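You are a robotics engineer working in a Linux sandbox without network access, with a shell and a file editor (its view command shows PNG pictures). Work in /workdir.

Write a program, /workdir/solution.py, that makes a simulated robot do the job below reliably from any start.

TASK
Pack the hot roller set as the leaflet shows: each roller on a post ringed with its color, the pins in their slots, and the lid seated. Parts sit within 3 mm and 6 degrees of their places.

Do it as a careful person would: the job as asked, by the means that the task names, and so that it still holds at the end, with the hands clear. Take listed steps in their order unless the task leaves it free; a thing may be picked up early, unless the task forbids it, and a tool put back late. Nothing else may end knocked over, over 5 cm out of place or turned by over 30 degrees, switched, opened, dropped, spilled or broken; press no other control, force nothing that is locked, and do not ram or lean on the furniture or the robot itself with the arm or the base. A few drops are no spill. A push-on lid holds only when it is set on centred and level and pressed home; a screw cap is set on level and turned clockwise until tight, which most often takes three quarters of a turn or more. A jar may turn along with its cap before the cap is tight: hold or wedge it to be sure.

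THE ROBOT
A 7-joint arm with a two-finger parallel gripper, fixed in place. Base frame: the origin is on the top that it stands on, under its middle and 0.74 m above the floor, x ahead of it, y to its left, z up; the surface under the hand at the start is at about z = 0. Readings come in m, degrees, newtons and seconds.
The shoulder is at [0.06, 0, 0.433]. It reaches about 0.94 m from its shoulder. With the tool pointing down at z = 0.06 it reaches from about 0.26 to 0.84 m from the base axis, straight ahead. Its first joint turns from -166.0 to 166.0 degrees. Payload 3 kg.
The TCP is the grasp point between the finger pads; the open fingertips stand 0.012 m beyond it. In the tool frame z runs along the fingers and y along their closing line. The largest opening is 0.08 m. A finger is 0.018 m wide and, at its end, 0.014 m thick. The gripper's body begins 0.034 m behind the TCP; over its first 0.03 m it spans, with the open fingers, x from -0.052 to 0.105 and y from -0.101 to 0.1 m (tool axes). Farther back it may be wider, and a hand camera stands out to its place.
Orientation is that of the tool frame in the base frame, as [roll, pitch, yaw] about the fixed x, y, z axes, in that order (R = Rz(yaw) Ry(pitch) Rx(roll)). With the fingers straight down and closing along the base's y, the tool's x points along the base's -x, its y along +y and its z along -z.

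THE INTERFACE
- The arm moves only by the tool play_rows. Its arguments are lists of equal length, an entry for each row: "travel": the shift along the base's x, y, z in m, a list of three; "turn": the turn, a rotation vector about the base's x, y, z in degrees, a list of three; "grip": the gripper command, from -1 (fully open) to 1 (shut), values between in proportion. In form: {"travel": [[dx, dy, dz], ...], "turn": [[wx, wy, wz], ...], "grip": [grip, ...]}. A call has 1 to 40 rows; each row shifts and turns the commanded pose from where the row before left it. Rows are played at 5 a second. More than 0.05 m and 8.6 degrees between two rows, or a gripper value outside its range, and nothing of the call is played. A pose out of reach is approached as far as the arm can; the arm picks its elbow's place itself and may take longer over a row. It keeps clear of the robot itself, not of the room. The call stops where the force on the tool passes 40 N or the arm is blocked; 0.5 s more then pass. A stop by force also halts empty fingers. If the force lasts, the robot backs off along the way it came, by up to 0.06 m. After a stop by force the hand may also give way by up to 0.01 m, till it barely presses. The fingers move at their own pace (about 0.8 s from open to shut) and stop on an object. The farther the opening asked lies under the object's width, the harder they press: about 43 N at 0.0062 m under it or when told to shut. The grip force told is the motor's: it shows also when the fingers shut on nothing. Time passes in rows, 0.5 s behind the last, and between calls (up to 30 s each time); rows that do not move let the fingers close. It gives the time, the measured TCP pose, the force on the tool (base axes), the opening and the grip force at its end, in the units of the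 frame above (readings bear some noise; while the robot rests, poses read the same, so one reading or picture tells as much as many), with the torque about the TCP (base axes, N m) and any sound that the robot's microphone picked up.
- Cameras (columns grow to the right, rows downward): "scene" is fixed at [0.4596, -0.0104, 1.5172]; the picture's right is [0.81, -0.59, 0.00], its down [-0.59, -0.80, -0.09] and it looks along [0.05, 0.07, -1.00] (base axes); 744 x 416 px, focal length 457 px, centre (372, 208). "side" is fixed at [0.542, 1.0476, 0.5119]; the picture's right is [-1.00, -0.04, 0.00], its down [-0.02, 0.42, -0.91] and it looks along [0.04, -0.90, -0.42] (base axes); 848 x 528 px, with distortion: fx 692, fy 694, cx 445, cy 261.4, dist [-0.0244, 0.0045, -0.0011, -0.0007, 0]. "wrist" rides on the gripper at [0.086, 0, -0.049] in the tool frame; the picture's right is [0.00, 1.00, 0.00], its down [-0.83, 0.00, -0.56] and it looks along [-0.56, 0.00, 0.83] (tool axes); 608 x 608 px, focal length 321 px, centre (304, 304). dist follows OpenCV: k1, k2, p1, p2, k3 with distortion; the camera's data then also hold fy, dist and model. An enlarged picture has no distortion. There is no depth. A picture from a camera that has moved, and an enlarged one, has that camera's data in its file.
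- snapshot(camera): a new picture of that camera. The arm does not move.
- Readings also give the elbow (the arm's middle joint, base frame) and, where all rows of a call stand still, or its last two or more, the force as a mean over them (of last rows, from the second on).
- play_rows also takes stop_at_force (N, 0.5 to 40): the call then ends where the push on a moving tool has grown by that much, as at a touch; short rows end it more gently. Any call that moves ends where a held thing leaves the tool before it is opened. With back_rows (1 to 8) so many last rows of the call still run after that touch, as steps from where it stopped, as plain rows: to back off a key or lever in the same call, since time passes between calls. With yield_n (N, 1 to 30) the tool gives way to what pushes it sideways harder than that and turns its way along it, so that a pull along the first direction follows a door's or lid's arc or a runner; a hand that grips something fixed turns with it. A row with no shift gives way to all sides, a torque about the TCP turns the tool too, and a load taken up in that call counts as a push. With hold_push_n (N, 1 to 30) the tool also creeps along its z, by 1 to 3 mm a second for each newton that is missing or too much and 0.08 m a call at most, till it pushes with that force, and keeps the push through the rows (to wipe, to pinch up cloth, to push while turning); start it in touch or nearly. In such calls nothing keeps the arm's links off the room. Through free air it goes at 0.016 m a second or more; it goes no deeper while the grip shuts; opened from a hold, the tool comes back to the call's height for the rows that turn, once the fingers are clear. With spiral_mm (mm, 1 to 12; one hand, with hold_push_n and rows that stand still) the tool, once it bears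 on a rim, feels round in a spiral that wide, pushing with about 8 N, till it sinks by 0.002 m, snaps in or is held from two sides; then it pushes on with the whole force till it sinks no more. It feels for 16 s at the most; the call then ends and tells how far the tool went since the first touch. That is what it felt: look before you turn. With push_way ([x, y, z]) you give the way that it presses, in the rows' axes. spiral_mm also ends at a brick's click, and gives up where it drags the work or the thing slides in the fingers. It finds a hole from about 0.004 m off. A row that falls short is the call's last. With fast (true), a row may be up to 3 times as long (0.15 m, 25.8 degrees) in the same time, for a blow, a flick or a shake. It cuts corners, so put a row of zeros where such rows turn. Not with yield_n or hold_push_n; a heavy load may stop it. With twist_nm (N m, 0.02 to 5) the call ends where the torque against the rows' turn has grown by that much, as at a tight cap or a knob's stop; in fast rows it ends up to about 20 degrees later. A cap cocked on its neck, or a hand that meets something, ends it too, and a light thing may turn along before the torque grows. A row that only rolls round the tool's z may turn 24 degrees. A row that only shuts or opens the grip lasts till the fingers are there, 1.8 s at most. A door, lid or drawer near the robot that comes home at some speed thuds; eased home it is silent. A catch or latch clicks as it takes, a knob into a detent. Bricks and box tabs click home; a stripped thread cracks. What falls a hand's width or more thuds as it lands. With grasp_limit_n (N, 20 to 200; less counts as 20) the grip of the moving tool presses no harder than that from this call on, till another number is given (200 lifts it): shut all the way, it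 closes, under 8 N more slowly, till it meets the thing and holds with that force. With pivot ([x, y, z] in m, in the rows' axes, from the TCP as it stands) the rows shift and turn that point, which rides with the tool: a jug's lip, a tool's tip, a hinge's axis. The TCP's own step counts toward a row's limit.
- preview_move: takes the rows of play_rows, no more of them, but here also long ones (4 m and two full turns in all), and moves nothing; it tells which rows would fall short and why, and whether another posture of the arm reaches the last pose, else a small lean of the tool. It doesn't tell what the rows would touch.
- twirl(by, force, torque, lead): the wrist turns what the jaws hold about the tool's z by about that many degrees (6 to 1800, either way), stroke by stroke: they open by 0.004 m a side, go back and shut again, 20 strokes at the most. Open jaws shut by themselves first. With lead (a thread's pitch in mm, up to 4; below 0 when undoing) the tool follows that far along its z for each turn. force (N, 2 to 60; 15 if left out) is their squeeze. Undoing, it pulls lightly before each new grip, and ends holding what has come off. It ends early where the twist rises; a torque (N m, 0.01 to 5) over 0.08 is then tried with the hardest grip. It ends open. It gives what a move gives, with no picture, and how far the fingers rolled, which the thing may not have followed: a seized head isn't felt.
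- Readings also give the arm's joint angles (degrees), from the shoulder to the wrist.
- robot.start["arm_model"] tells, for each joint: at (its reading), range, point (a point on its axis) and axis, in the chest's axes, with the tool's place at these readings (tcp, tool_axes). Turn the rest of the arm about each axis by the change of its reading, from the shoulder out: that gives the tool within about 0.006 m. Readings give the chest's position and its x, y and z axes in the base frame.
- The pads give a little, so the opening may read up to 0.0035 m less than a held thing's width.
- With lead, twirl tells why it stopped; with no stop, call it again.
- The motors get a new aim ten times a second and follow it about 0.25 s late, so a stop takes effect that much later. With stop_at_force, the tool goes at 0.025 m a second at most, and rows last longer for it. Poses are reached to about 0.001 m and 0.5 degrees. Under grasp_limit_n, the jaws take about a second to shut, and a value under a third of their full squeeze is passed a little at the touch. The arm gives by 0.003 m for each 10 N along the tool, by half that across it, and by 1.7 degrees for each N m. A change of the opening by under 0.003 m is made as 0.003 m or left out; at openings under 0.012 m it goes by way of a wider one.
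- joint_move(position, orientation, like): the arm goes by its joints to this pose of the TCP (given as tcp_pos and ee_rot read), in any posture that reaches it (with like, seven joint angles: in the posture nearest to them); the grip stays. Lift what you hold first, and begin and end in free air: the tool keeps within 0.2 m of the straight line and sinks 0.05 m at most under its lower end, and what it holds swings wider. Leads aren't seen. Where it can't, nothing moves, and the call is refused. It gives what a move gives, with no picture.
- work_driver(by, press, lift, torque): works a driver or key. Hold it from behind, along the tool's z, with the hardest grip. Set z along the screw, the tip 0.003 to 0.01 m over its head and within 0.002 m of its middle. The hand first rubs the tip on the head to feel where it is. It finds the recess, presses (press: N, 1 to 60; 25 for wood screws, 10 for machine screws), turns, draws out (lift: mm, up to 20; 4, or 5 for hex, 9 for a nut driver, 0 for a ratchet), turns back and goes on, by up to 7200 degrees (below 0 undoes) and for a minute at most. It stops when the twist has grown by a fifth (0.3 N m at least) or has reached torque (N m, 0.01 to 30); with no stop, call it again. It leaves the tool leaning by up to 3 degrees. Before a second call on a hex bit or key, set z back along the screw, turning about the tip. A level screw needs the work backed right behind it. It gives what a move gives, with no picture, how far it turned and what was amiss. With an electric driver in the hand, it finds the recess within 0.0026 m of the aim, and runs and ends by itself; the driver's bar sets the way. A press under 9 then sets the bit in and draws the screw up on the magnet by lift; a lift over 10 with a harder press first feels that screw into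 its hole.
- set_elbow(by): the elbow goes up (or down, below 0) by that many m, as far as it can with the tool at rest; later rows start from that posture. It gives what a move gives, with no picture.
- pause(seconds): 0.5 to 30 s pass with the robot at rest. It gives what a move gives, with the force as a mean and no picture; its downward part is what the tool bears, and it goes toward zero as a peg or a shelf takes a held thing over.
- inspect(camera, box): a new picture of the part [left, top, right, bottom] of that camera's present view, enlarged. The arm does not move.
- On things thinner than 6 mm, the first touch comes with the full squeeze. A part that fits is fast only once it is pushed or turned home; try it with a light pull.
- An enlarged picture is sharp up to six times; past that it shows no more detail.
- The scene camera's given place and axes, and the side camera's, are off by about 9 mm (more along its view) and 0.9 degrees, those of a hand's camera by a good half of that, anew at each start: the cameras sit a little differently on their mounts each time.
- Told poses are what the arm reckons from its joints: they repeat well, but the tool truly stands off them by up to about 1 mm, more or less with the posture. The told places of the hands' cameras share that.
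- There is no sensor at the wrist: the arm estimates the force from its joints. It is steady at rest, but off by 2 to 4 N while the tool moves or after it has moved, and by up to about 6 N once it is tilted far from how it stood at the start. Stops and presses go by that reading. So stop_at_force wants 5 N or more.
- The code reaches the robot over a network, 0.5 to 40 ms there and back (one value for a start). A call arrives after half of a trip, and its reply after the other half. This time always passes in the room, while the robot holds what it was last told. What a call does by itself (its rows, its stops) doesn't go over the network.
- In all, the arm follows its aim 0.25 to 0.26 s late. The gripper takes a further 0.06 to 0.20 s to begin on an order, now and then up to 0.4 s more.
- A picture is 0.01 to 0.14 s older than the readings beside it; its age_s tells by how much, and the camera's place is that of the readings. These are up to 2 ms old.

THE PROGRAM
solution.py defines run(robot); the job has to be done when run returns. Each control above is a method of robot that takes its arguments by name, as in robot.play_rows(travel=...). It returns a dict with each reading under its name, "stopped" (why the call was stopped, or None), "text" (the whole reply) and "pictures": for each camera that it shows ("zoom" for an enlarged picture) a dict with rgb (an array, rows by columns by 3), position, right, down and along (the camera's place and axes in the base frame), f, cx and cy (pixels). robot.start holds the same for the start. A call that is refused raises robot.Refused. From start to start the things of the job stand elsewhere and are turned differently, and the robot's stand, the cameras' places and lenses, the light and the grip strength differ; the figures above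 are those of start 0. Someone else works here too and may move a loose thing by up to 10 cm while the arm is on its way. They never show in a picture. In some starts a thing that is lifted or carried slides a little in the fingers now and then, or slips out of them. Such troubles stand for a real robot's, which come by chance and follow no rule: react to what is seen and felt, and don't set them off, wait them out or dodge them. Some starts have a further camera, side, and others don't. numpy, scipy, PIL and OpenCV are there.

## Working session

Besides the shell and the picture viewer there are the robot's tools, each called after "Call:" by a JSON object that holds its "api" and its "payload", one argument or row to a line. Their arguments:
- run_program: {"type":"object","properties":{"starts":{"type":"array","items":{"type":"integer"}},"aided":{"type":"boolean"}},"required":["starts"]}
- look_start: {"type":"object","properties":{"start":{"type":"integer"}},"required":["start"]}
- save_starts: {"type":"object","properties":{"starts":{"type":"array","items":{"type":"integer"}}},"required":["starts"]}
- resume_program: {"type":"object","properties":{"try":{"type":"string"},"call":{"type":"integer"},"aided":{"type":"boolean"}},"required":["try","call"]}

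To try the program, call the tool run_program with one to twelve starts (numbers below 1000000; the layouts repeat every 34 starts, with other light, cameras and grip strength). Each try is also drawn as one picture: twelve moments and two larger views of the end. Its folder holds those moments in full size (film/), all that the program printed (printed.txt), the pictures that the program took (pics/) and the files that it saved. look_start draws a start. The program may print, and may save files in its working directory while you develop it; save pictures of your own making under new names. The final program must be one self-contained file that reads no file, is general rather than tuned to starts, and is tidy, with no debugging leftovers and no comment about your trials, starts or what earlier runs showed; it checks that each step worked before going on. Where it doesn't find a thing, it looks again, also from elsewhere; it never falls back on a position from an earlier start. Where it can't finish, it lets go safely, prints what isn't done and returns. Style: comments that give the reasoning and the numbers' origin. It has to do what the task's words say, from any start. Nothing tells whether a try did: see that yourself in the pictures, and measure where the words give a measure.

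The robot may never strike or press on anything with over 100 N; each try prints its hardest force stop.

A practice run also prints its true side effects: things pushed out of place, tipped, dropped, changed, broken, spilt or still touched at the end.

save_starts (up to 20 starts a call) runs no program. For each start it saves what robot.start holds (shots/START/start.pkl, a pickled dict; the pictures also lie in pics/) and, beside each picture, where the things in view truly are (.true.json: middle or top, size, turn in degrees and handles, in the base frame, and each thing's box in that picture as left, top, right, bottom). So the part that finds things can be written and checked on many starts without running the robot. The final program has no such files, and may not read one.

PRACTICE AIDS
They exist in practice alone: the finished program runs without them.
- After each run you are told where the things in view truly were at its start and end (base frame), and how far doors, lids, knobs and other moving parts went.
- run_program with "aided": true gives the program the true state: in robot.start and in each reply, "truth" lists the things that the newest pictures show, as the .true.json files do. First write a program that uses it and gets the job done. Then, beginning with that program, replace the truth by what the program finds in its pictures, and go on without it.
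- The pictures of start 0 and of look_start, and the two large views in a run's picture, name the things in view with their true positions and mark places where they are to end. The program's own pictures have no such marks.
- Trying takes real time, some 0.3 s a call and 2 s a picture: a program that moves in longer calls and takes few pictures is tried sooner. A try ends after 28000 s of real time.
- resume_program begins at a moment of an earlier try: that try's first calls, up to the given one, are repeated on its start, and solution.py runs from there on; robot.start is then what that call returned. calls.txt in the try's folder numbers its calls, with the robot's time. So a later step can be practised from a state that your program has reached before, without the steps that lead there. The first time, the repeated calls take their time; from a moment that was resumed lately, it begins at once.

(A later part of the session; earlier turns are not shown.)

```bash
cd /workdir; cat src/a_geometry.py src/d_motion.py
```

```text
"""Packs the hot roller set in the leaflet's order: jumbo, large and small rollers, pins, lid.

Everything is found with the wrist camera. A sweep over the table gives the layout; the heater,
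whose shape is known, then serves to calibrate the camera's mount. Each part is looked at again
just before it is gripped, and its seat just before it is lowered. It goes down under a force
limit and is checked in a last picture. A part that gets away is sought, measured from several
sides and taken up as it lies. Lengths are in m, angles in degrees, poses are 4 x 4 matrices.
"""
import contextlib
import functools
import itertools
from dataclasses import dataclass

import cv2
import numpy as np
from scipy.ndimage import gaussian_filter, gaussian_filter1d
from scipy.optimize import least_squares
from scipy.spatial.distance import cdist
from scipy.spatial.transform import Rotation

# ---------------------------------------------------------------------------------------------
# The kit, as measured in close pictures from several sides. A thing's origin is the middle of
# its foot, with z up and x along its longer side.

ROLLER_RADIUS = {'jumbo': 0.020, 'large': 0.0165, 'small': 0.013}
ROLLER_HEIGHT = 0.062
DOT_RADIUS = 0.0035                          # the white dot on a roller's closed end

PIN_HEIGHT = 0.062
PIN_HEAD = ((-0.0115, 0.0115), (-0.003, 0.003), (0.046, 0.062))     # x, y and z spans
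PIN_LEGS = (-0.01, 0.01)                     # x of its two wires
PIN_LEAN = 0.0045                            # a slot's play lets the head lean so far either way
PIN_IN_RACK = 0.004                          # height of a pin's tips while it stands in the rack
RACK = ((-0.02, 0.02), (-0.077, 0.077), (0.0, 0.03))
RACK_SLOTS = 0.03 * np.arange(-2, 3)         # along its y

LID = ((-0.146, 0.146), (-0.0728, 0.0728), (0.0, 0.0805))
LID_HANDLE = ((-0.0343, 0.0343), (-0.0075, 0.0075), (0.082, 0.1003))

HEATER_BASE = ((-0.155, 0.155), (-0.08, 0.08), (0.0, 0.039))        # the lid rests on this
DECK = ((-0.141, 0.141), (-0.068, 0.068), (0.039, 0.046))         # and fits round this
PIN_BLOCK = ((0.0954, 0.1316), (-0.0582, 0.0582), (0.046, 0.072))
HEATER_BODY = (HEATER_BASE, DECK, PIN_BLOCK)
POST_TOP = 0.092
POST_TIP_RADIUS = {'jumbo': 0.0066, 'large': 0.0046, 'small': 0.0026}
# Where the parts' origins belong, in the heater's frame and in the leaflet's order.
SEATS = ([('jumbo', (-0.1098 + 0.0551 * i, 0.0321, 0.046)) for i in range(4)]
         + [('large', (-0.1138 + 0.047 * i, -0.035, 0.046)) for i in range(3)]
         + [('small', (0.0244 + 0.041 * i, -0.035, 0.046)) for i in range(2)]
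         + [('pin', (0.1135, 0.024 * i, 0.049)) for i in range(-2, 3)]
         + [('lid', (0.0, 0.0, 0.039))])
KINDS = list(dict.fromkeys(kind for kind, _ in SEATS))

# An A3 sheet that leans back by 30 degrees; its x points from its foot to its back.
LEAFLET_WIDTH, LEAFLET_HEIGHT, LEAFLET_LEAN = 0.42, 0.265, np.tan(np.radians(30))

# Hue span and least saturation of each paint, once the heater's white is made neutral. The three
# neighbouring hues lie at 280, 300 and 328 degrees.
PAINT = {'jumbo': (258, 290, 0.25), 'lid': (290, 316, 0.25), 'large': (316, 360, 0.25),
         'small': (165, 195, 0.45), 'pin': (43, 63, 0.61)}
# Sums of red, green and blue that fall off at the edge of a paint, whatever lies behind it.
CONTRAST = {'jumbo': (0.4, -1, 0.6), 'lid': (0.6, -1, 0.4), 'large': (1, -0.9, -0.1),
            'small': (-1, 0.55, 0.45), 'pin': (0.5, 0.5, -1), 'paper': (1, 0, -0.7),
            'bright': (0.33, 0.33, 0.33), 'dark': (-0.33, -0.33, -0.33)}

# ---------------------------------------------------------------------------------------------
# The robot, from its data sheet, its arm model and pictures of it. The hand's frame is the
# tool's, turned so that z points up the fingers and x the way the camera looks.

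TOOL_TO_HAND = np.diag([-1.0, 1.0, -1.0])
CAMERA = (-0.086, 0.0, 0.049)
SHOULDER = np.array([0.06, 0.0, 0.433])
WRIST_HEIGHT, WRIST_OFFSET = 0.207, 0.088    # from the TCP to joint 6: up the hand, then across
UPPER_ARM, FOREARM = 0.3266, 0.3928
LINK_RADIUS, FOREARM_BEND = 0.065, 0.06      # the forearm meets the wrist from its left side
MAX_GAP = 0.08
PLATE = ((-0.20, 0.16), (-0.14, 0.23), (0.07, 0.10))                # the arm is bolted to this
FINGER = (((-0.009, 0.009), (0.0, 0.014), (-0.012, 0.006)),         # y counts from the pad
          ((-0.010, 0.010), (0.0, 0.017), (0.006, 0.010)),
          ((-0.010, 0.010), (0.0, 0.0215), (0.010, 0.016)),
          ((-0.011, 0.011), (0.0, 0.027), (0.016, 0.034)))
HAND_BODY = (((-0.024, 0.024), (-0.102, 0.102), (0.034, 0.05)),
             ((-0.032, 0.032), (-0.102, 0.102), (0.05, 0.107)),
             ((0.0, 0.052), (-0.016, 0.016), (0.04, 0.085)),        # connector
             ((-0.114, -0.075), (-0.015, 0.015), (0.046, 0.085)),   # camera
             ((-0.10, 0.0), (-0.012, 0.012), (0.065, 0.10)),        # its bracket
             ((-0.05, 0.05), (-0.09, 0.09), (0.107, 0.15)),
             ((-0.05, 0.05), (-0.05, 0.05), (0.15, 0.28)))


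# ---------------------------------------------------------------------------------------------
# Geometry

def pose(position=(0, 0, 0), yaw=0.0, tilt=0.0, roll=0.0):
    frame = np.eye(4)
    frame[:3, :3] = Rotation.from_euler('ZYX', [yaw, tilt, roll], degrees=True).as_matrix()
    frame[:3, 3] = position
    return frame


def nudge(change):
    """The pose for a shift and a rotation vector (radians), six numbers in all."""
    frame = np.eye(4)
    frame[:3, :3] = cv2.Rodrigues(np.array(change[3:], float))[0]
    frame[:3, 3] = change[:3]
    return frame


def apply(frame, points):
    return np.asarray(points, float) @ frame[:3, :3].T + frame[:3, 3]


def local(frame, points):
    return (np.asarray(points, float) - frame[:3, 3]) @ frame[:3, :3]


def raised(frame, height):
    return pose((0, 0, height)) @ frame


def swivelled(frame, angle):
    """Turned about the vertical through its origin."""
    return pose(frame[:3, 3], angle) @ pose(-frame[:3, 3]) @ frame


def angles(frame):
    """Yaw, tilt and roll, as pose() takes them."""
    return Rotation.from_matrix(frame[:3, :3]).as_euler('ZYX', degrees=True)


def apart(a, b):
    """Distance between two poses, seen from above."""
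    return np.linalg.norm(a[:2, 3] - b[:2, 3])


def turned(a, b):
    """The angle between two poses' attitudes."""
    return np.degrees(Rotation.from_matrix(a[:3, :3].T @ b[:3, :3]).magnitude())


def polar(point):
    """Distance from the arm's base axis, and bearing."""
    x, y = point[0] - SHOULDER[0], point[1] - SHOULDER[1]
    return np.hypot(x, y), np.degrees(np.arctan2(y, x))


def cartesian(radius, bearing, z):
    turn = np.radians(bearing)
    return np.array([SHOULDER[0] + radius * np.cos(turn), SHOULDER[1] + radius * np.sin(turn), z])


def lattice(xs, ys, zs):
    return np.stack(np.meshgrid(xs, ys, zs, indexing='ij'), -1).reshape(-1, 3).astype(float)


def corners(box):
    return lattice(*box)


def box_surface(box, step):
    points = lattice(*[np.linspace(lo, hi, int((hi - lo) / step) + 2) for lo, hi in box])
    low, high = np.array(box).T
    return points[((points == low) | (points == high)).any(1)]


def circle(radius, z, count=24):
    turn = np.linspace(0, 2 * np.pi, count, endpoint=False)
    return np.c_[radius * np.cos(turn), radius * np.sin(turn), np.full(count, z)]


def box_distance(boxes, points):
    """Distance of each point from the nearest box; below zero inside it."""
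    boxes = np.asarray(boxes).reshape(-1, 3, 2)
    out = np.abs(points[:, None] - boxes.mean(2)) - np.ptp(boxes, axis=2) / 2
    return (np.linalg.norm(np.maximum(out, 0), axis=2) + np.minimum(out.max(2), 0)).min(1)


def finger_boxes(gap):
    return [(x, sorted(side * (gap / 2 + np.array(y))), z)
            for x, y, z in FINGER for side in (-1, 1)]


def leaflet_points(across, heights):
    points = lattice([0], across, heights)
    points[:, 0] = points[:, 2] * LEAFLET_LEAN
    return points


def body(kind):
    """Points whose convex hull is the painted body of a part (box edges are rounded by 2 mm)."""
    if kind in ROLLER_RADIUS:
        return np.vstack([circle(ROLLER_RADIUS[kind], z) for z in (0, ROLLER_HEIGHT)])
    box = np.array(PIN_HEAD if kind == 'pin' else LID_HANDLE)
    ball = lattice([-1, 0, 1], [-1, 0, 1], [-1, 0, 1])
    ball = 0.002 * ball / np.maximum(np.linalg.norm(ball, axis=1), 1)[:, None]
    return (corners(box + (0.002, -0.002))[:, None] + ball).reshape(-1, 3)


def standing(kind):
    """A part's pose as it stands at the origin: on the table or, for a pin, in the rack."""
    return pose((0, 0, PIN_IN_RACK if kind == 'pin' else 0))


def lying(kind):
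    """The pose of a roller or pin that lies on the table at the origin, its top toward +x."""
    height = ROLLER_RADIUS.get(kind, PIN_HEAD[1][1])
    return pose((-ROLLER_HEIGHT / 2, 0, height), 0, 90) @ pose(yaw=90)


def middle(kind, frame):
    return apply(frame, body(kind).mean(0))


# ---------------------------------------------------------------------------------------------
# Where the hand can go

HOVER = 0.06             # above a grip: the camera sees the part there, clear of the fingertips
CRUISE = 0.12            # nothing loose is higher than 0.111, so hand and load travel above this
INNER = 0.33             # at this radius the hand can turn freely beside the arm's foot
WRIST_TURN = (-105, 195)                     # hand's yaw less its bearing: joint 7, with a margin
TOUCH = 10               # N: well over the force reading's drift of 2 to 4 N


def wrist_turn(hand):
    """The hand's yaw less its bearing, counted without a jump inside the range of joint 7."""
    return (angles(hand)[0] - polar(hand[:3, 3])[1] + 135) % 360 - 135


def backed_off(hand, distance):
    """As nearly straight above as the hand can go while its pads stay in their planes."""
    up = (0, 0, 1) - hand[2, 1] * hand[:3, 1]
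    return pose(distance * up / np.linalg.norm(up)) @ hand


def arm_line(hand):
    """Joint 7, joint 6, the forearm's end and the raised elbow; None if out of reach."""
    up = hand[:3, 2]
    top = hand[:3, 3] + WRIST_HEIGHT * up
    across = (SHOULDER - top) - (SHOULDER - top) @ up * up
    across /= np.linalg.norm(across) + 1e-9
    wrist = top + WRIST_OFFSET * across
    span = np.linalg.norm(wrist - SHOULDER)
    turn = (np.degrees(np.arctan2(across @ hand[:3, 1], -across @ hand[:3, 0])) + 135) % 360 - 135
    # Joint 4 folds the arm to a span of 0.2125; asked for less, the arm turns its wrist over.
    if not (0.215 < span < UPPER_ARM + FOREARM - 0.0015 and WRIST_TURN[0] <= turn <= WRIST_TURN[1]):
        return None
    line = (wrist - SHOULDER) / span
    along = (UPPER_ARM ** 2 - FOREARM ** 2 + span ** 2) / (2 * span)
    rise = np.array([0, 0, 1]) - line[2] * line
    rise *= np.sqrt(UPPER_ARM ** 2 - along ** 2) / np.linalg.norm(rise)
    return top, wrist, wrist + FOREARM_BEND * np.cross(across, up), SHOULDER + along * line + rise


def wrist_bend(hand):
    """Joint 6, which ends at -33. Joint 5's axis is 12 degrees off the line of the forearm."""
    top, wrist, _, elbow = arm_line(hand)
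    back = (elbow - wrist) / FOREARM
    return np.degrees(np.arctan2(back @ (wrist - top) / WRIST_OFFSET, back @ hand[:3, 2])) - 12


class Bulk:
    """The room that the hand takes up at some opening, and the part of a plan if it carries one."""

    def __init__(self, gap, carried=None):
        self.groups = [(np.eye(4), np.array(finger_boxes(gap) + list(HAND_BODY), float))]
        if carried is not None:
            points = solid(carried.kind)
            self.groups.append((carried.held, np.stack([points.min(0), points.max(0)], 1)[None]))

    def lowest(self, hand):
        return min((apply(hand @ frame, boxes.mean(2))[:, 2]
                    - np.ptp(boxes, axis=2) / 2 @ np.abs((hand @ frame)[2, :3])).min()
                   for frame, boxes in self.groups)

    def lifted(self, hand, floor):
        """The pose straight above at which nothing hangs lower than floor."""
        return raised(hand, max(0, floor - self.lowest(hand)))

    def distance(self, hand, points):
        """From the nearest of these points, up to 0.03."""
        room = 0.03
        for frame, boxes in self.groups:
            spots = local(hand @ frame, points)
            near = (spots > boxes[..., 0].min(0) - room) & (spots < boxes[..., 1].max(0) + room)
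            room = box_distance(boxes, spots[near.all(1)]).min(initial=room)
        return room

    def clearance(self, hand, obstacles):
        """The least room round hand, load and forearm, up to 0.03; -1 if out of reach."""
        line = arm_line(hand)
        if line is None:
            return -1.0
        lowest = self.lowest(hand)
        room = min(lowest, self.distance(hand, obstacles[obstacles[:, 2] > lowest - 0.03]))
        links = np.vstack([np.linspace(*line[:2], 3), np.linspace(*line[2:], 10)])
        underside = links[:, 2].min() - LINK_RADIUS
        high = obstacles[obstacles[:, 2] > underside - 0.03]
        high = high[polar(high.T)[0] > 0.2]  # the arm keeps its links clear of its own foot
        return min(room, underside, cdist(links, high).min(initial=1) - LINK_RADIUS)


def leg(start, goal):
    """Poses from start to goal, a row apart, on a straight line that bends round the arm's foot.

    A straight line between two places on the table can't meet a wall, as an arc could.
    """
    def coordinates(hand):
        return np.array([*polar(hand[:3, 3]), hand[2, 3], wrist_turn(hand), *angles(hand)[1:]])

    first, last = coordinates(start), coordinates(goal)
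    share = np.linspace(0, 1, 200)
    radius, bearing, z, turn, tilt, roll = (first + np.outer(share, last - first)).T
    sweep = np.radians(np.clip(abs(last[1] - first[1]), 0.01, 170))
    chord = first[0] * last[0] * np.sin(sweep) / (first[0] * np.sin(share * sweep)
                                                  + last[0] * np.sin((1 - share) * sweep))
    radius = np.maximum(chord, np.interp(share, (0, 1), np.minimum((first[0], last[0]), INNER)))
    places = cartesian(radius, bearing, z).T
    turns = np.c_[bearing + turn, tilt, roll]
    # A row may be 0.05 m and 8.6 degrees long; these steps stay well under that.
    effort = np.maximum(np.linalg.norm(np.diff(places, axis=0), axis=1) / 0.035,
                        np.abs(np.diff(turns, axis=0)).sum(1) / 7.5) + 1e-9
    effort = np.append(0, np.cumsum(effort))
    stations = np.linspace(0, effort[-1], int(effort[-1]) + 2)[1:]
    rows = np.stack([np.interp(stations, effort, column) for column in np.c_[places, turns].T], 1)
    return [pose(row[:3], *row[3:]) for row in rows]


def routes(start, goal, bulk, obstacles):
    """Ways from start to goal with room for the hand and its load, the most direct first.

    Each rises straight up, crosses over at some height and radius, and comes straight down.
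    """
    def crossing(hand, height, outer, upright):
        via = bulk.lifted(pose(hand[:3, 3], angles(hand)[0]) if upright else hand, height)
        radius, bearing = polar(via[:3, 3])
        via[:3, 3] = cartesian(np.clip(radius, INNER * (outer < 1), outer), bearing, via[2, 3])
        return via

    def risen(hand, floor):                  # beside its foot the arm can't fold far enough
        tops = (bulk.lifted(hand, level) for level in np.linspace(floor, 0, 13))
        return next((top for top in tops if arm_line(top) is not None), hand)

    def through(*stops):
        return [hand for a, b in zip(stops, stops[1:]) if not np.allclose(a, b, atol=1e-5)
                for hand in leg(a, b)]

    if apart(start, goal) < 0.02 and turned(start, goal) < 12:
        yield leg(start, goal)
    # A steep hand may have no room to rise, or have to right itself on the way.
    for floor, upright in itertools.product((CRUISE, 0), (False, True)):
        first, last = risen(start, floor), risen(goal, floor)
        ends = min(bulk.clearance(hand, obstacles) for hand in (first, last))
        needed = np.clip(ends - 0.003, -0.002, 0.012)
        for rise, outer in itertools.product((0.015, 0.06, 0.11, 0.17), (1, 0.65, 0.5, INNER)):
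            across = through(first, crossing(start, CRUISE + rise, outer, upright),
                             crossing(goal, CRUISE + rise, outer, upright), last)
            if all(bulk.clearance(hand, obstacles) >= needed for hand in across):
                yield through(start, first) + across + through(last, goal) + [goal]


class Setback(Exception):
    """A step went wrong in a way that another look and another try may mend."""


class Arm:
    """The robot's controls, in poses of the hand."""

    SQUEEZE = 30         # N: firm for parts of a few grams, and shuts the jaws gently

    def __init__(self, robot):
        self.robot, self.reading = robot, robot.start
        self.grip = 1 - 2 * min(self.gap / MAX_GAP, 1)
        self.wary = False                    # after a bump: every move is slow and ends at a touch

    @property
    def hand(self):
        frame = pose(self.reading['tcp_pos'], *self.reading['ee_rot'][::-1])
        frame[:3, :3] = frame[:3, :3] @ TOOL_TO_HAND
        return frame

    @property
    def gap(self):
        return self.reading['finger_gap']

    def rows(self, path):
        steps = list(zip([self.hand] + path, path))
        turns = Rotation.from_matrix([b[:3, :3] @ a[:3, :3].T for a, b in steps])
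        return {'travel': [(b[:3, 3] - a[:3, 3]).tolist() for a, b in steps],
                'turn': turns.as_rotvec(degrees=True).tolist(), 'grip': [self.grip] * len(steps)}

    def can_follow(self, path):
        outline = path[::-1][::len(path) // 39 + 1][::-1]
        try:
            return 'would fall short' not in self.robot.preview_move(**self.rows(outline))
        except self.robot.Refused:           # longer than a preview may be
            return False

    def follow(self, path, force=None, **options):
        """Plays a path, and a row at rest so that the readings settle; gives why it stopped.

        With a force to stop at, the arm goes slowly.
        """
        limit = {'stop_at_force': force or 2 * TOUCH} if force or self.wary else {}
        rows = self.rows(path + path[-1:])
        for first in range(0, len(path) + 1, 40):
            piece = {name: values[first:first + 40] for name, values in rows.items()}
            self.reading = self.robot.play_rows(**piece, **limit, **options)
            if self.reading['stopped']:
                return self.reading['stopped']
        return None

    def move(self, goal, force=None):
        return self.follow(leg(self.hand, goal), force)

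    def drag(self, way):
        """Slides the hand along while it bears down with 5 N, a little over the reading's drift.

        A hard thing that is rubbed over the table can catch with a jolt, so a row is only 1 mm.
        """
        shares = np.linspace(0, 1, int(np.linalg.norm(way) / 0.001) + 2)
        self.follow([pose(way * share) @ self.hand for share in shares], 1.5 * TOUCH,
                    hold_push_n=5, push_way=[0, 0, -1])

    def set_gap(self, gap):
        self.grip = 1 - 2 * min(gap / MAX_GAP, 1)
        self.reading = self.robot.play_rows(travel=[[0, 0, 0]], turn=[[0, 0, 0]], grip=[self.grip],
                                            grasp_limit_n=self.SQUEEZE)

    def wait(self, seconds):
        self.reading = self.robot.pause(seconds=seconds)

    @property
    def twisted(self):
        """Rows let the joints drift: joint 3 swings the elbow out, joint 5 turns the wrist over."""
        return (np.abs(self.reading['joint angles'])[[2, 4]] > (60, 90)).any()

    def untwist(self, bearing):
        """Goes by the joints to a posture with the elbow up and the wrist straight."""
        self.reading = self.robot.joint_move(
            position=cartesian(0.45, bearing, 0.38).tolist(), orientation=[180, 0, bearing - 180],
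            like=[bearing, -12, 0, 140, 0, 52, 0])

    def raise_elbow(self):
        """The elbow sags sideways on long swings; the reach is reckoned with it up."""
        line = arm_line(self.hand)
        sag = 0 if line is None else float(line[-1][2] - self.reading['elbow'][2])
        if sag > 0.012:
            self.reading = self.robot.set_elbow(by=sag)
```

```bash
cd /workdir; cat src/e_plan.py
```

```text
# ---------------------------------------------------------------------------------------------
# Choosing grips

@dataclass(eq=False)
class Grasp:
    grip: np.ndarray     # the hand's pose in the part's frame
    width: float
    cost: float          # weighed against millimetres of clearance
    slack: float = 0.008                     # how much wider than the part the fingers come down

    @property
    def approach_gap(self):
        return min(self.width + self.slack, MAX_GAP)

    @property
    def view_gap(self):                      # wide enough to show a pin's neighbours
        return max(self.approach_gap, 0.056)

    @property
    def release_gap(self):                   # under 0.012 the jaws would open wider first
        return max(self.width + 0.006, 0.0125)


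TILTS = (0, 10, -10, 20, -20, 30, -30, 40, -40, 50)      # about the closing line: pads stay flat


def tip_depth(tilt):
    """How far the fingertips' lowest corner lies under the TCP."""
    return 0.012 * np.cos(np.radians(tilt)) + 0.009 * abs(np.sin(np.radians(tilt)))


def top_grasps(kind):
    """Ways to hold a part from its top."""
    found = []
    for tilt in TILTS:
        if kind == 'lid':
            # The fingertips stay 5 mm over the lid's top, across the handle or end to end. A grip
            # off the middle wins a few millimetres of reach.
            x, z = 0.005 * np.sin(np.radians(tilt)), LID[2][1] + 0.005 + tip_depth(tilt)
            holds = [(x + shift, z, 0, 0.016, abs(shift) * 333) for shift in (0, 0.015, -0.015)]
            holds += [(x, z, 90, 0.068, 3), (x + 0.004 * np.sign(tilt), z, 90, 0.068, 6)]
        elif kind == 'pin':
            # Across the head, which sets a leaning pin straight; end to end it would swivel.
            holds = [(0, PIN_HEIGHT + rise, 0, 0.006, 1000 * rise) for rise in (0, 0.003)]
        else:
            holds = [(0, ROLLER_HEIGHT - depth, 0, 2 * ROLLER_RADIUS[kind], cost)
                     for depth, cost in ((0.012, 0), (0.004, 2))]
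        found += [Grasp(pose(yaw=yaw) @ pose((x, 0, z), 0, tilt), width, cost + abs(tilt) / 5)
                  for x, z, yaw, width, cost in holds]
    if kind == 'lid':                        # the lid is wide enough to meet a leaning hand
        top = box_surface(LID, 0.01)
        found = [grasp for grasp in found if Bulk(grasp.width).distance(grasp.grip, top) > 0.0015]
    return found


def side_grasps(kind):
    """Ways to hold a roller or pin that lies on the table, the fingertips 1.5 mm or more above it.

    A hand that leans by 45 degrees toward the part's top can set it upright by leaning as far the
    other way. The other grips serve to lay it down again, better turned or more in the open.
    """
    found = []
    for tilt in (0, 15, -25, 30, 45):
        low = tip_depth(tilt) + 0.0015
        if kind == 'pin':                    # only the fingertips' lowest corner reaches its head
            corner = apply(pose(tilt=tilt), (0.009 * np.sign(tilt), 0, -0.012))[0]
            holds = [(0.054 - side * corner, low, 90 - 90 * side, 0.023) for side in (-1, 1)]
        else:                                # raised by 8 mm, the pads still reach past its axis
            radius = ROLLER_RADIUS[kind]
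            holds = [(spot, max(radius, low), yaw, 2 * radius)
                     for spot in (0.058, 0.05, 0.031, 0.004) for yaw in (0, 180)]
            holds += [(0.031, radius + 0.008, yaw, 2 * radius) for yaw in (0, 180)]
            # End to end. On the heater's deck, the highest of these clears the packed rollers.
            holds += [(0.031, max(z, low), yaw, ROLLER_HEIGHT)
                      for yaw in (90, -90) for z in (radius, radius + 0.008, 0.031)]
        found += [Grasp(np.linalg.inv(lying(kind)) @ pose((spot - 0.031, 0, z), yaw, tilt), width,
                        abs(tilt) / 15 + 100 * abs(spot - 0.045) + 600 * (z - low), 0.012)
                  for spot, z, yaw, width in holds]
    return found


def grasps(part):
    return top_grasps(part.kind) + (side_grasps(part.kind)
                                    if part.askew and part.kind != 'lid' else [])


def symmetries(kind):
    return [pose(yaw=yaw) for yaw in range(0, 360, 15 if kind in ROLLER_RADIUS else 180)]


def leanings(frame, angle):
    """A pin's pose, upright and leaning either way in the play of its slot."""
    pivot = pose((0, 0, 0.008))
    return [frame @ pivot @ pose(roll=lean) @ np.linalg.inv(pivot) for lean in (0, angle, -angle)]


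def around(obstacles, frame):
    """Those that the hand or the forearm could meet while the hand is at frame."""
    return obstacles[np.linalg.norm(obstacles[:, :2] - frame[:2, 3], axis=1) < 0.45]


def straddling(hand, part):
    """The hand's pose shifted so that its fingers come down on both sides of a part as it is."""
    return hand @ pose((0, local(hand, middle(part.kind, part.frame))[1], 0))


# ---------------------------------------------------------------------------------------------
# Choosing the next move

# How far a part is into its seat when it is home. Two fifths of that are enough to guide it, so a
# roller or a pin may be let go early where the hand has no room. A pin always is: the fingers then
# stay above its neighbours.
ENGAGEMENT = {'pin': 0.023, **dict.fromkeys(ROLLER_RADIUS, POST_TOP - DECK[2][1])}
DROPS = {kind: np.linspace(0, 0.6 * depth, 5) for kind, depth in ENGAGEMENT.items()}
DROPS.update(pin=DROPS['pin'][-1:], lid=(0,))
# How far the play of a slot lets a pin lean, and the hand with it: in the rack, and in the heater
# while it is less than half-way in. That wins reach and room near the arm's foot.
RACK_PLAY, SEAT_PLAY = 6, 8


@dataclass
class Plan:
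    part: Part
    seat: int                                # None: the part is only moved, for a better grip
    grasp: Grasp
    pick: np.ndarray                         # poses of the hand
    place: np.ndarray
    drop: float
    merit: float

    @property
    def kind(self):
        return self.part.kind

    @property
    def held(self):
        """The part's pose in the hand's frame."""
        return np.linalg.inv(self.grasp.grip)

    @property
    def draws_rack(self):
        return self.seat is None and self.kind == 'pin' and not self.part.askew

    @property
    def rakes(self):
        return self.grasp.width == 0


class Planner:
    def __init__(self, world, arm):
        self.world, self.arm = world, arm
        self.table = []                      # (view, where it shows the bare table)
        self.mishaps = []                    # poses of the hand in plans that went wrong
        self.verdicts = {}                   # the robot's answers on poses of the hand
        self.drawn_from = []                 # where the rack stood each time that it was slid

    def options(self, frames, kind, grasp, room, drops=(0,)):
        """(merit, hand pose, drop) for each way to hold a part at one of these poses, best first.

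        drop is how far above its pose the part has to be let go for the hand to keep clear, and
        room(hand, drop) gives the clearance then. Merit is counted in millimetres of clearance.
        """
        options = []
        for frame, turn in itertools.product(frames, symmetries(kind)):
            hand = frame @ turn @ grasp.grip
            # The hand comes from above: it leans by 70 degrees at most, and by 35 along its pads.
            if hand[2, 2] < 0.34 or abs(hand[2, 1]) > 0.57 or arm_line(hand) is None:
                continue
            mishaps = sum(apart(hand, old) < 0.015 and turned(hand, old) < 8
                          for old in self.mishaps)
            price = (5 * mishaps + 2 * (frame is not frames[0]) + 10 * abs(hand[2, 1])
                     + abs(wrist_turn(hand) - 20) / 100 + 4 * (wrist_bend(hand) < -28))
            for drop in drops:
                clearance = room(hand, drop)
                if clearance > 0.001:
                    options.append((1000 * min(clearance, 0.008) - 300 * (drop - drops[0]) - price,
                                    hand, drop))
                if clearance > 0.006:
                    break
        return sorted(options, key=lambda option: -option[0])

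    def picks(self, part, choices, shift=(0, 0, 0)):
        """The options of each grasp for taking a part up, from its place or shifted from there."""
        world, frames, company = self.world, [part.frame], [part]
        if part in world.racked():           # the fingers will be threaded in between the pins
            frames, company = leanings(world.slot(part), RACK_PLAY), world.racked()
        frames = [pose(shift) @ frame for frame in frames]
        part = Part(part.kind, pose(shift) @ part.frame)
        obstacles = around(world.obstacles(but=company), part.frame)

        def options(grasp):
            high, low = Bulk(grasp.view_gap), Bulk(grasp.approach_gap)

            def room(hand, _):
                stops = [hand, straddling(hand, part)] if len(frames) > 1 else [hand]
                return min([high.clearance(backed_off(hand, HOVER), obstacles)]
                           + [low.clearance(stop, obstacles) for stop in stops])
            return self.options(frames, part.kind, grasp, room)
        return {grasp: options(grasp) for grasp in choices}

    def places(self, part, frames, choices, drops=(0,)):
        """The options of each grasp for putting a part down at one of these poses."""
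        world, kind = self.world, part.kind
        # Packed pins are loose in their slots: the fingers only have to miss them while shut.
        pins = [seat for seat in world.filled if SEATS[seat][0] == kind == 'pin']
        loose = np.vstack([np.empty((0, 3))] + [apply(world.seat(i), packed(kind)) for i in pins])
        firm = around(world.obstacles(but=pins + ([part] if part.askew else [])), frames[0])
        # A part on the heater has to pass over its neighbours.
        foot = apply(frames[0], solid(kind))[:, 2].min()
        rise = max(HOVER, CRUISE - foot) if foot > 0.02 else HOVER

        def options(grasp):
            opened, shut = Bulk(grasp.release_gap), Bulk(grasp.width)

            def room(hand, drop):
                if shut.distance(raised(hand, drop), loose) < 0.001:
                    return 0
                return min(opened.clearance(raised(hand, z), firm) for z in (rise, drop))
            return self.options(frames, kind, grasp, room, drops)
        return {grasp: options(grasp) for grasp in choices}

    @staticmethod
    def combine(part, seat, picks, places):
        """Plans that take a part up and put it down with one and the same grip."""
        return [Plan(part, seat, grasp, pick, place, drop, up + down - grasp.cost)
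                for grasp in places for up, pick, _ in picks[grasp][:3]
                for down, place, drop in places[grasp][:3]]

    def reaches(self, hand):
        key = hand.round(4).tobytes()
        if key not in self.verdicts:
            high = raised(hand, HOVER)
            outside = high.copy()
            outside[:3, 3] = cartesian(0.45, polar(hand[:3, 3])[1], 0.25)
            self.verdicts[key] = self.arm.can_follow(
                leg(self.arm.hand, outside) + leg(outside, high) + leg(high, hand))
        return self.verdicts[key]

    def best(self, plans):
        """The best plan that the robot's own preview passes, or None."""
        for plan in sorted(plans, key=lambda plan: -plan.merit)[:60]:
            if self.reaches(plan.pick) and self.reaches(raised(plan.place, plan.drop)):
                return plan
        return None

    def is_bare(self, centre, radius):
        """Whether the survey saw the bare table all round a place."""
        ring = centre * (1, 1, 0) + circle(radius, 0)
        bare = [view.sample(image * view.clear, ring) for view, image in self.table]
        return np.max(bare, 0).mean() > 0.9

    def free_spots(self, part, taken):
        """Bare places at an easy radius where a part can be set down, the nearest first."""
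        obstacles = np.vstack([self.world.obstacles(but=[part]), *taken])
        obstacles = obstacles[obstacles[:, 2] < 0.15]
        # A lying part needs room for a leaning hand as well.
        size = LID[0][1] if part.kind == 'lid' else 0.07 if part.askew else 0.02
        spots = [pose(cartesian(radius, bearing, 0)) for bearing in range(-90, 91, 6)
                 for radius in np.arange(0.4 if part.askew else 0.32, 0.66, 0.04)]
        for spot in sorted(spots, key=lambda spot: apart(spot, part.frame)):
            if (np.linalg.norm(obstacles[:, :2] - spot[:2, 3], axis=1).min() > size + 0.035
                    and self.is_bare(spot[:3, 3], size + 0.03) and apart(spot, part.frame) > 0.05):
                yield spot

    def regrip(self, part, picks, taken=()):
        """A plan to set a part down in the open, clear of taken points: upright, if it can be."""
        kind = part.kind
        picks = {grasp: options for grasp, options in picks.items() if options}
        spots = list(itertools.islice(self.free_spots(part, taken), 0, 24, 3)) if picks else []
        frames = [spot @ pose(yaw=angles(part.frame)[0]) for spot in spots if kind != 'pin']
        if part.askew and kind != 'lid':
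            # The hand will lean toward the part's top. It needs room for that, and it can't lean
            # away from the arm's base.
            steep = [grasp for grasp in side_grasps(kind) if grasp.grip[2, 2] > 0.7]
            frames += sorted((spot @ pose(yaw=polar(spot[:3, 3])[1] + turn) @ lying(kind)
                              for spot in spots for turn in (160, 90)),
                             key=lambda at: not any(self.picks(Part(kind, at), steep).values()))
        plans = (self.best(self.combine(part, None, picks, self.places(part, [frame], picks)))
                 for frame in frames)
        return next(filter(None, plans), None)

    def make_room(self, hemmed):
        """A plan to move a roller or the lid that keeps the hand off a part, or None."""
        world, loose, centre = self.world, self.world.loose, middle(hemmed.kind, hemmed.frame)
        gaps = {part: cdist(apply(part.frame, solid(part.kind))[:, :2], [centre[:2]]).min()
                for part in loose if part is not hemmed and part.kind != 'pin'}
        # The hand's body stands out by 0.1 on both sides of the fingers.
        near = [part for part in sorted(gaps, key=gaps.get) if gaps[part] < 0.12]
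        needed = [centre + circle(radius, 0) for radius in (0.04, 0.08, 0.12)]
        world.loose = [part for part in loose if part not in near]
        would_help = near and self.choose_among([hemmed])
        world.loose = loose
        plans = (self.regrip(part, self.picks(part, grasps(part)), needed) for part in near)
        return next(filter(None, plans), None) if would_help else None

    def aside(self, plan):
        """A plan to stand a roller that doesn't go onto its post in the open, or None.

        In a leaning hand it may have swivelled into line with the fingers. Held half-way between
        the two attitudes, it leans too little to fall over, whichever of them it has.
        """
        if plan.seat is None or plan.kind not in ROLLER_RADIUS:
            return None
        grip = plan.grasp.grip
        halfway = Grasp(grip @ pose(tilt=-angles(grip)[1] / 2), plan.grasp.width, 0)
        return self.regrip(Part(plan.kind, plan.part.frame), {halfway: [(0, plan.pick, 0)]})

    def draw(self, hemmed):
        """A plan to slide the rack a little, by one of its pins, so that another one gets room."""
        world, choices = self.world, top_grasps('pin')
        if world.rack is None or len(self.drawn_from) > 2:
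            return None
        pins, home = world.racked(), (self.drawn_from + [world.rack])[0]
        others = world.obstacles(but=pins + ['rack'])
        ends = [hemmed, max(pins, key=lambda pin: apart(pin.frame, hemmed.frame))]

        def merit(shift):                    # of the pin that is then worst off
            return min(max((options[0][0] - grasp.cost for grasp, options
                            in self.picks(pin, choices, shift).items() if options), default=-99)
                       for pin in ends) - 100 * np.linalg.norm(shift)

        def drawn(pick, shift):
            # Pulled off its middle, the rack lags by the 7 degrees of play that a pin's legs have
            # in their slot; the hand leads by as much.
            lever = np.cross(world.rack[:3, 3] - pick[:3, 3], shift)[2] / 0.03 ** 2
            return pose(shift) @ swivelled(pick, 7 * np.clip(lever, -1, 1))

        # The rack has to stay well within 5 cm of where it stood.
        shifts = [shift for radius in (0.015, 0.03) for shift in circle(radius, 0, 12)
                  if apart(pose(shift) @ world.rack, home) < 0.041
                  and box_distance(RACK, local(pose(shift) @ world.rack, others)).min() > 0.008]
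        shifts = sorted([np.zeros(3)] + shifts, key=merit, reverse=True)
        for shift in itertools.takewhile(np.any, shifts):
            plan = self.best([
                Plan(pin, None, grasp, pick, drawn(pick, shift), 0,
                     room - grasp.cost - 50 * apart(pin.frame, world.rack))
                for pin in pins for grasp, options in self.picks(pin, choices).items()
                for room, pick, _ in options
                if Bulk(grasp.approach_gap).clearance(drawn(pick, shift), others) > 0.004])
            if plan is not None:
                return plan
        return None

    def rake(self, pin):
        """A plan to drag a fallen pin into the open with the shut fingertips on its head, or None.

        One that stands on its edge is only pulled over, by a little more than its head's width.
        """
        head, flat = apply(pin.frame, body('pin')), abs(pin.frame[2, 1]) > 0.9
        top = np.append(head.mean(0)[:2], head[:, 2].max())
        if top[2] > 0.03:                    # not on the table
            return None
        shut, obstacles = Bulk(0), self.world.obstacles(but=[pin])
        face = pin.frame[:3, 1] * (1, 1, 0)
        ways = circle(1, 0, 48) if flat else np.outer((1, -1), face / np.linalg.norm(face))
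        lengths = np.arange(0.02, 0.31, 0.02) if flat else (0.025,)

        @functools.cache
        def worth(*shift):                   # in millimetres, of free room up to the hand's span
            free = min(cdist([top + shift], obstacles).min(), 0.12)
            usable = flat and any(self.picks(pin, side_grasps('pin'), shift).values())
            return 1000 * free + 100 * usable - 50 * np.linalg.norm(shift)

        def pulls(hand, way):
            shifts = itertools.takewhile(
                lambda shift: shut.clearance(pose(shift) @ hand, obstacles) > 0.002,
                np.outer(lengths, way))
            return [shift for shift in shifts if not flat or (
                worth(*shift) > worth(0, 0, 0) + 5 and self.is_bare(top + shift, 0.015))]

        def room(hand, _):
            return min(shut.clearance(raised(hand, z), obstacles) for z in (0, HOVER))

        # The fingertips' lowest edge goes onto a flat head, their middle onto an edge.
        presses = [Grasp(pose(tilt=tilt) @ pose((-0.009 * np.sign(tilt) * flat, 0, 0.012)), 0,
                         abs(tilt) / 10) for tilt in (0, 15, -15, 30, -30)]
        frames = [pose(top, yaw) for yaw in range(0, 180, 15)]
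        starts = sorted(((merit - press.cost, press, hand) for press in presses
                         for merit, hand, _ in self.options(frames, 'pin', press, room)),
                        key=lambda start: -start[0])[:12]
        return self.best([Plan(pin, None, press, hand, pose(shift) @ hand, 0, merit + worth(*shift))
                          for merit, press, hand in starts
                          for way in ways for shift in pulls(hand, way)])

    def choose_among(self, parts):
        """Room only shrinks as the heater fills, so the part or seat with the least goes first."""
        world, kind, askew, choices = self.world, parts[0].kind, parts[0].askew, grasps(parts[0])
        picks = {part: self.picks(part, choices) for part in parts}
        usable = [grasp for grasp in choices if any(picks[part][grasp] for part in parts)]
        places = {seat: self.places(parts[0], leanings(world.seat(seat), SEAT_PLAY) if kind == 'pin'
                                    else [world.seat(seat)], usable, DROPS[kind])
                  for seat in world.open_seats(kind)}
        plans = [plan for part in parts for seat in places
                 for plan in self.combine(part, seat, picks[part], places[seat])]
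        groups = [(part, [plan for plan in plans if plan.part is part]) for part in parts]
        groups += [(None, [plan for plan in plans if plan.seat == seat]) for seat in places]
        for part, group in sorted(groups, key=lambda entry: max(
                (plan.merit for plan in entry[1]), default=-np.inf)):
            plan = self.best(group)
            if part is not None and (askew or kind != 'pin'):
                plan = plan or self.regrip(part, picks[part])
            elif part is not None and (plan is None or plan.merit < 0):
                plan = self.draw(part) or plan
            if plan is not None:
                return plan
        return None

    def choose(self, kind):
        """The next move toward packing a part of this kind, or None; those askew come first."""
        parts = self.world.parts(kind)
        batches = [[part] for part in parts if part.askew]
        batches.append([part for part in parts if not part.askew])
        plans = itertools.chain(map(self.choose_among, filter(None, batches)),
                                (self.rake(part) for part in parts if kind == 'pin' and part.askew),
                                map(self.make_room, parts))
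        return next(filter(None, plans), None)
```

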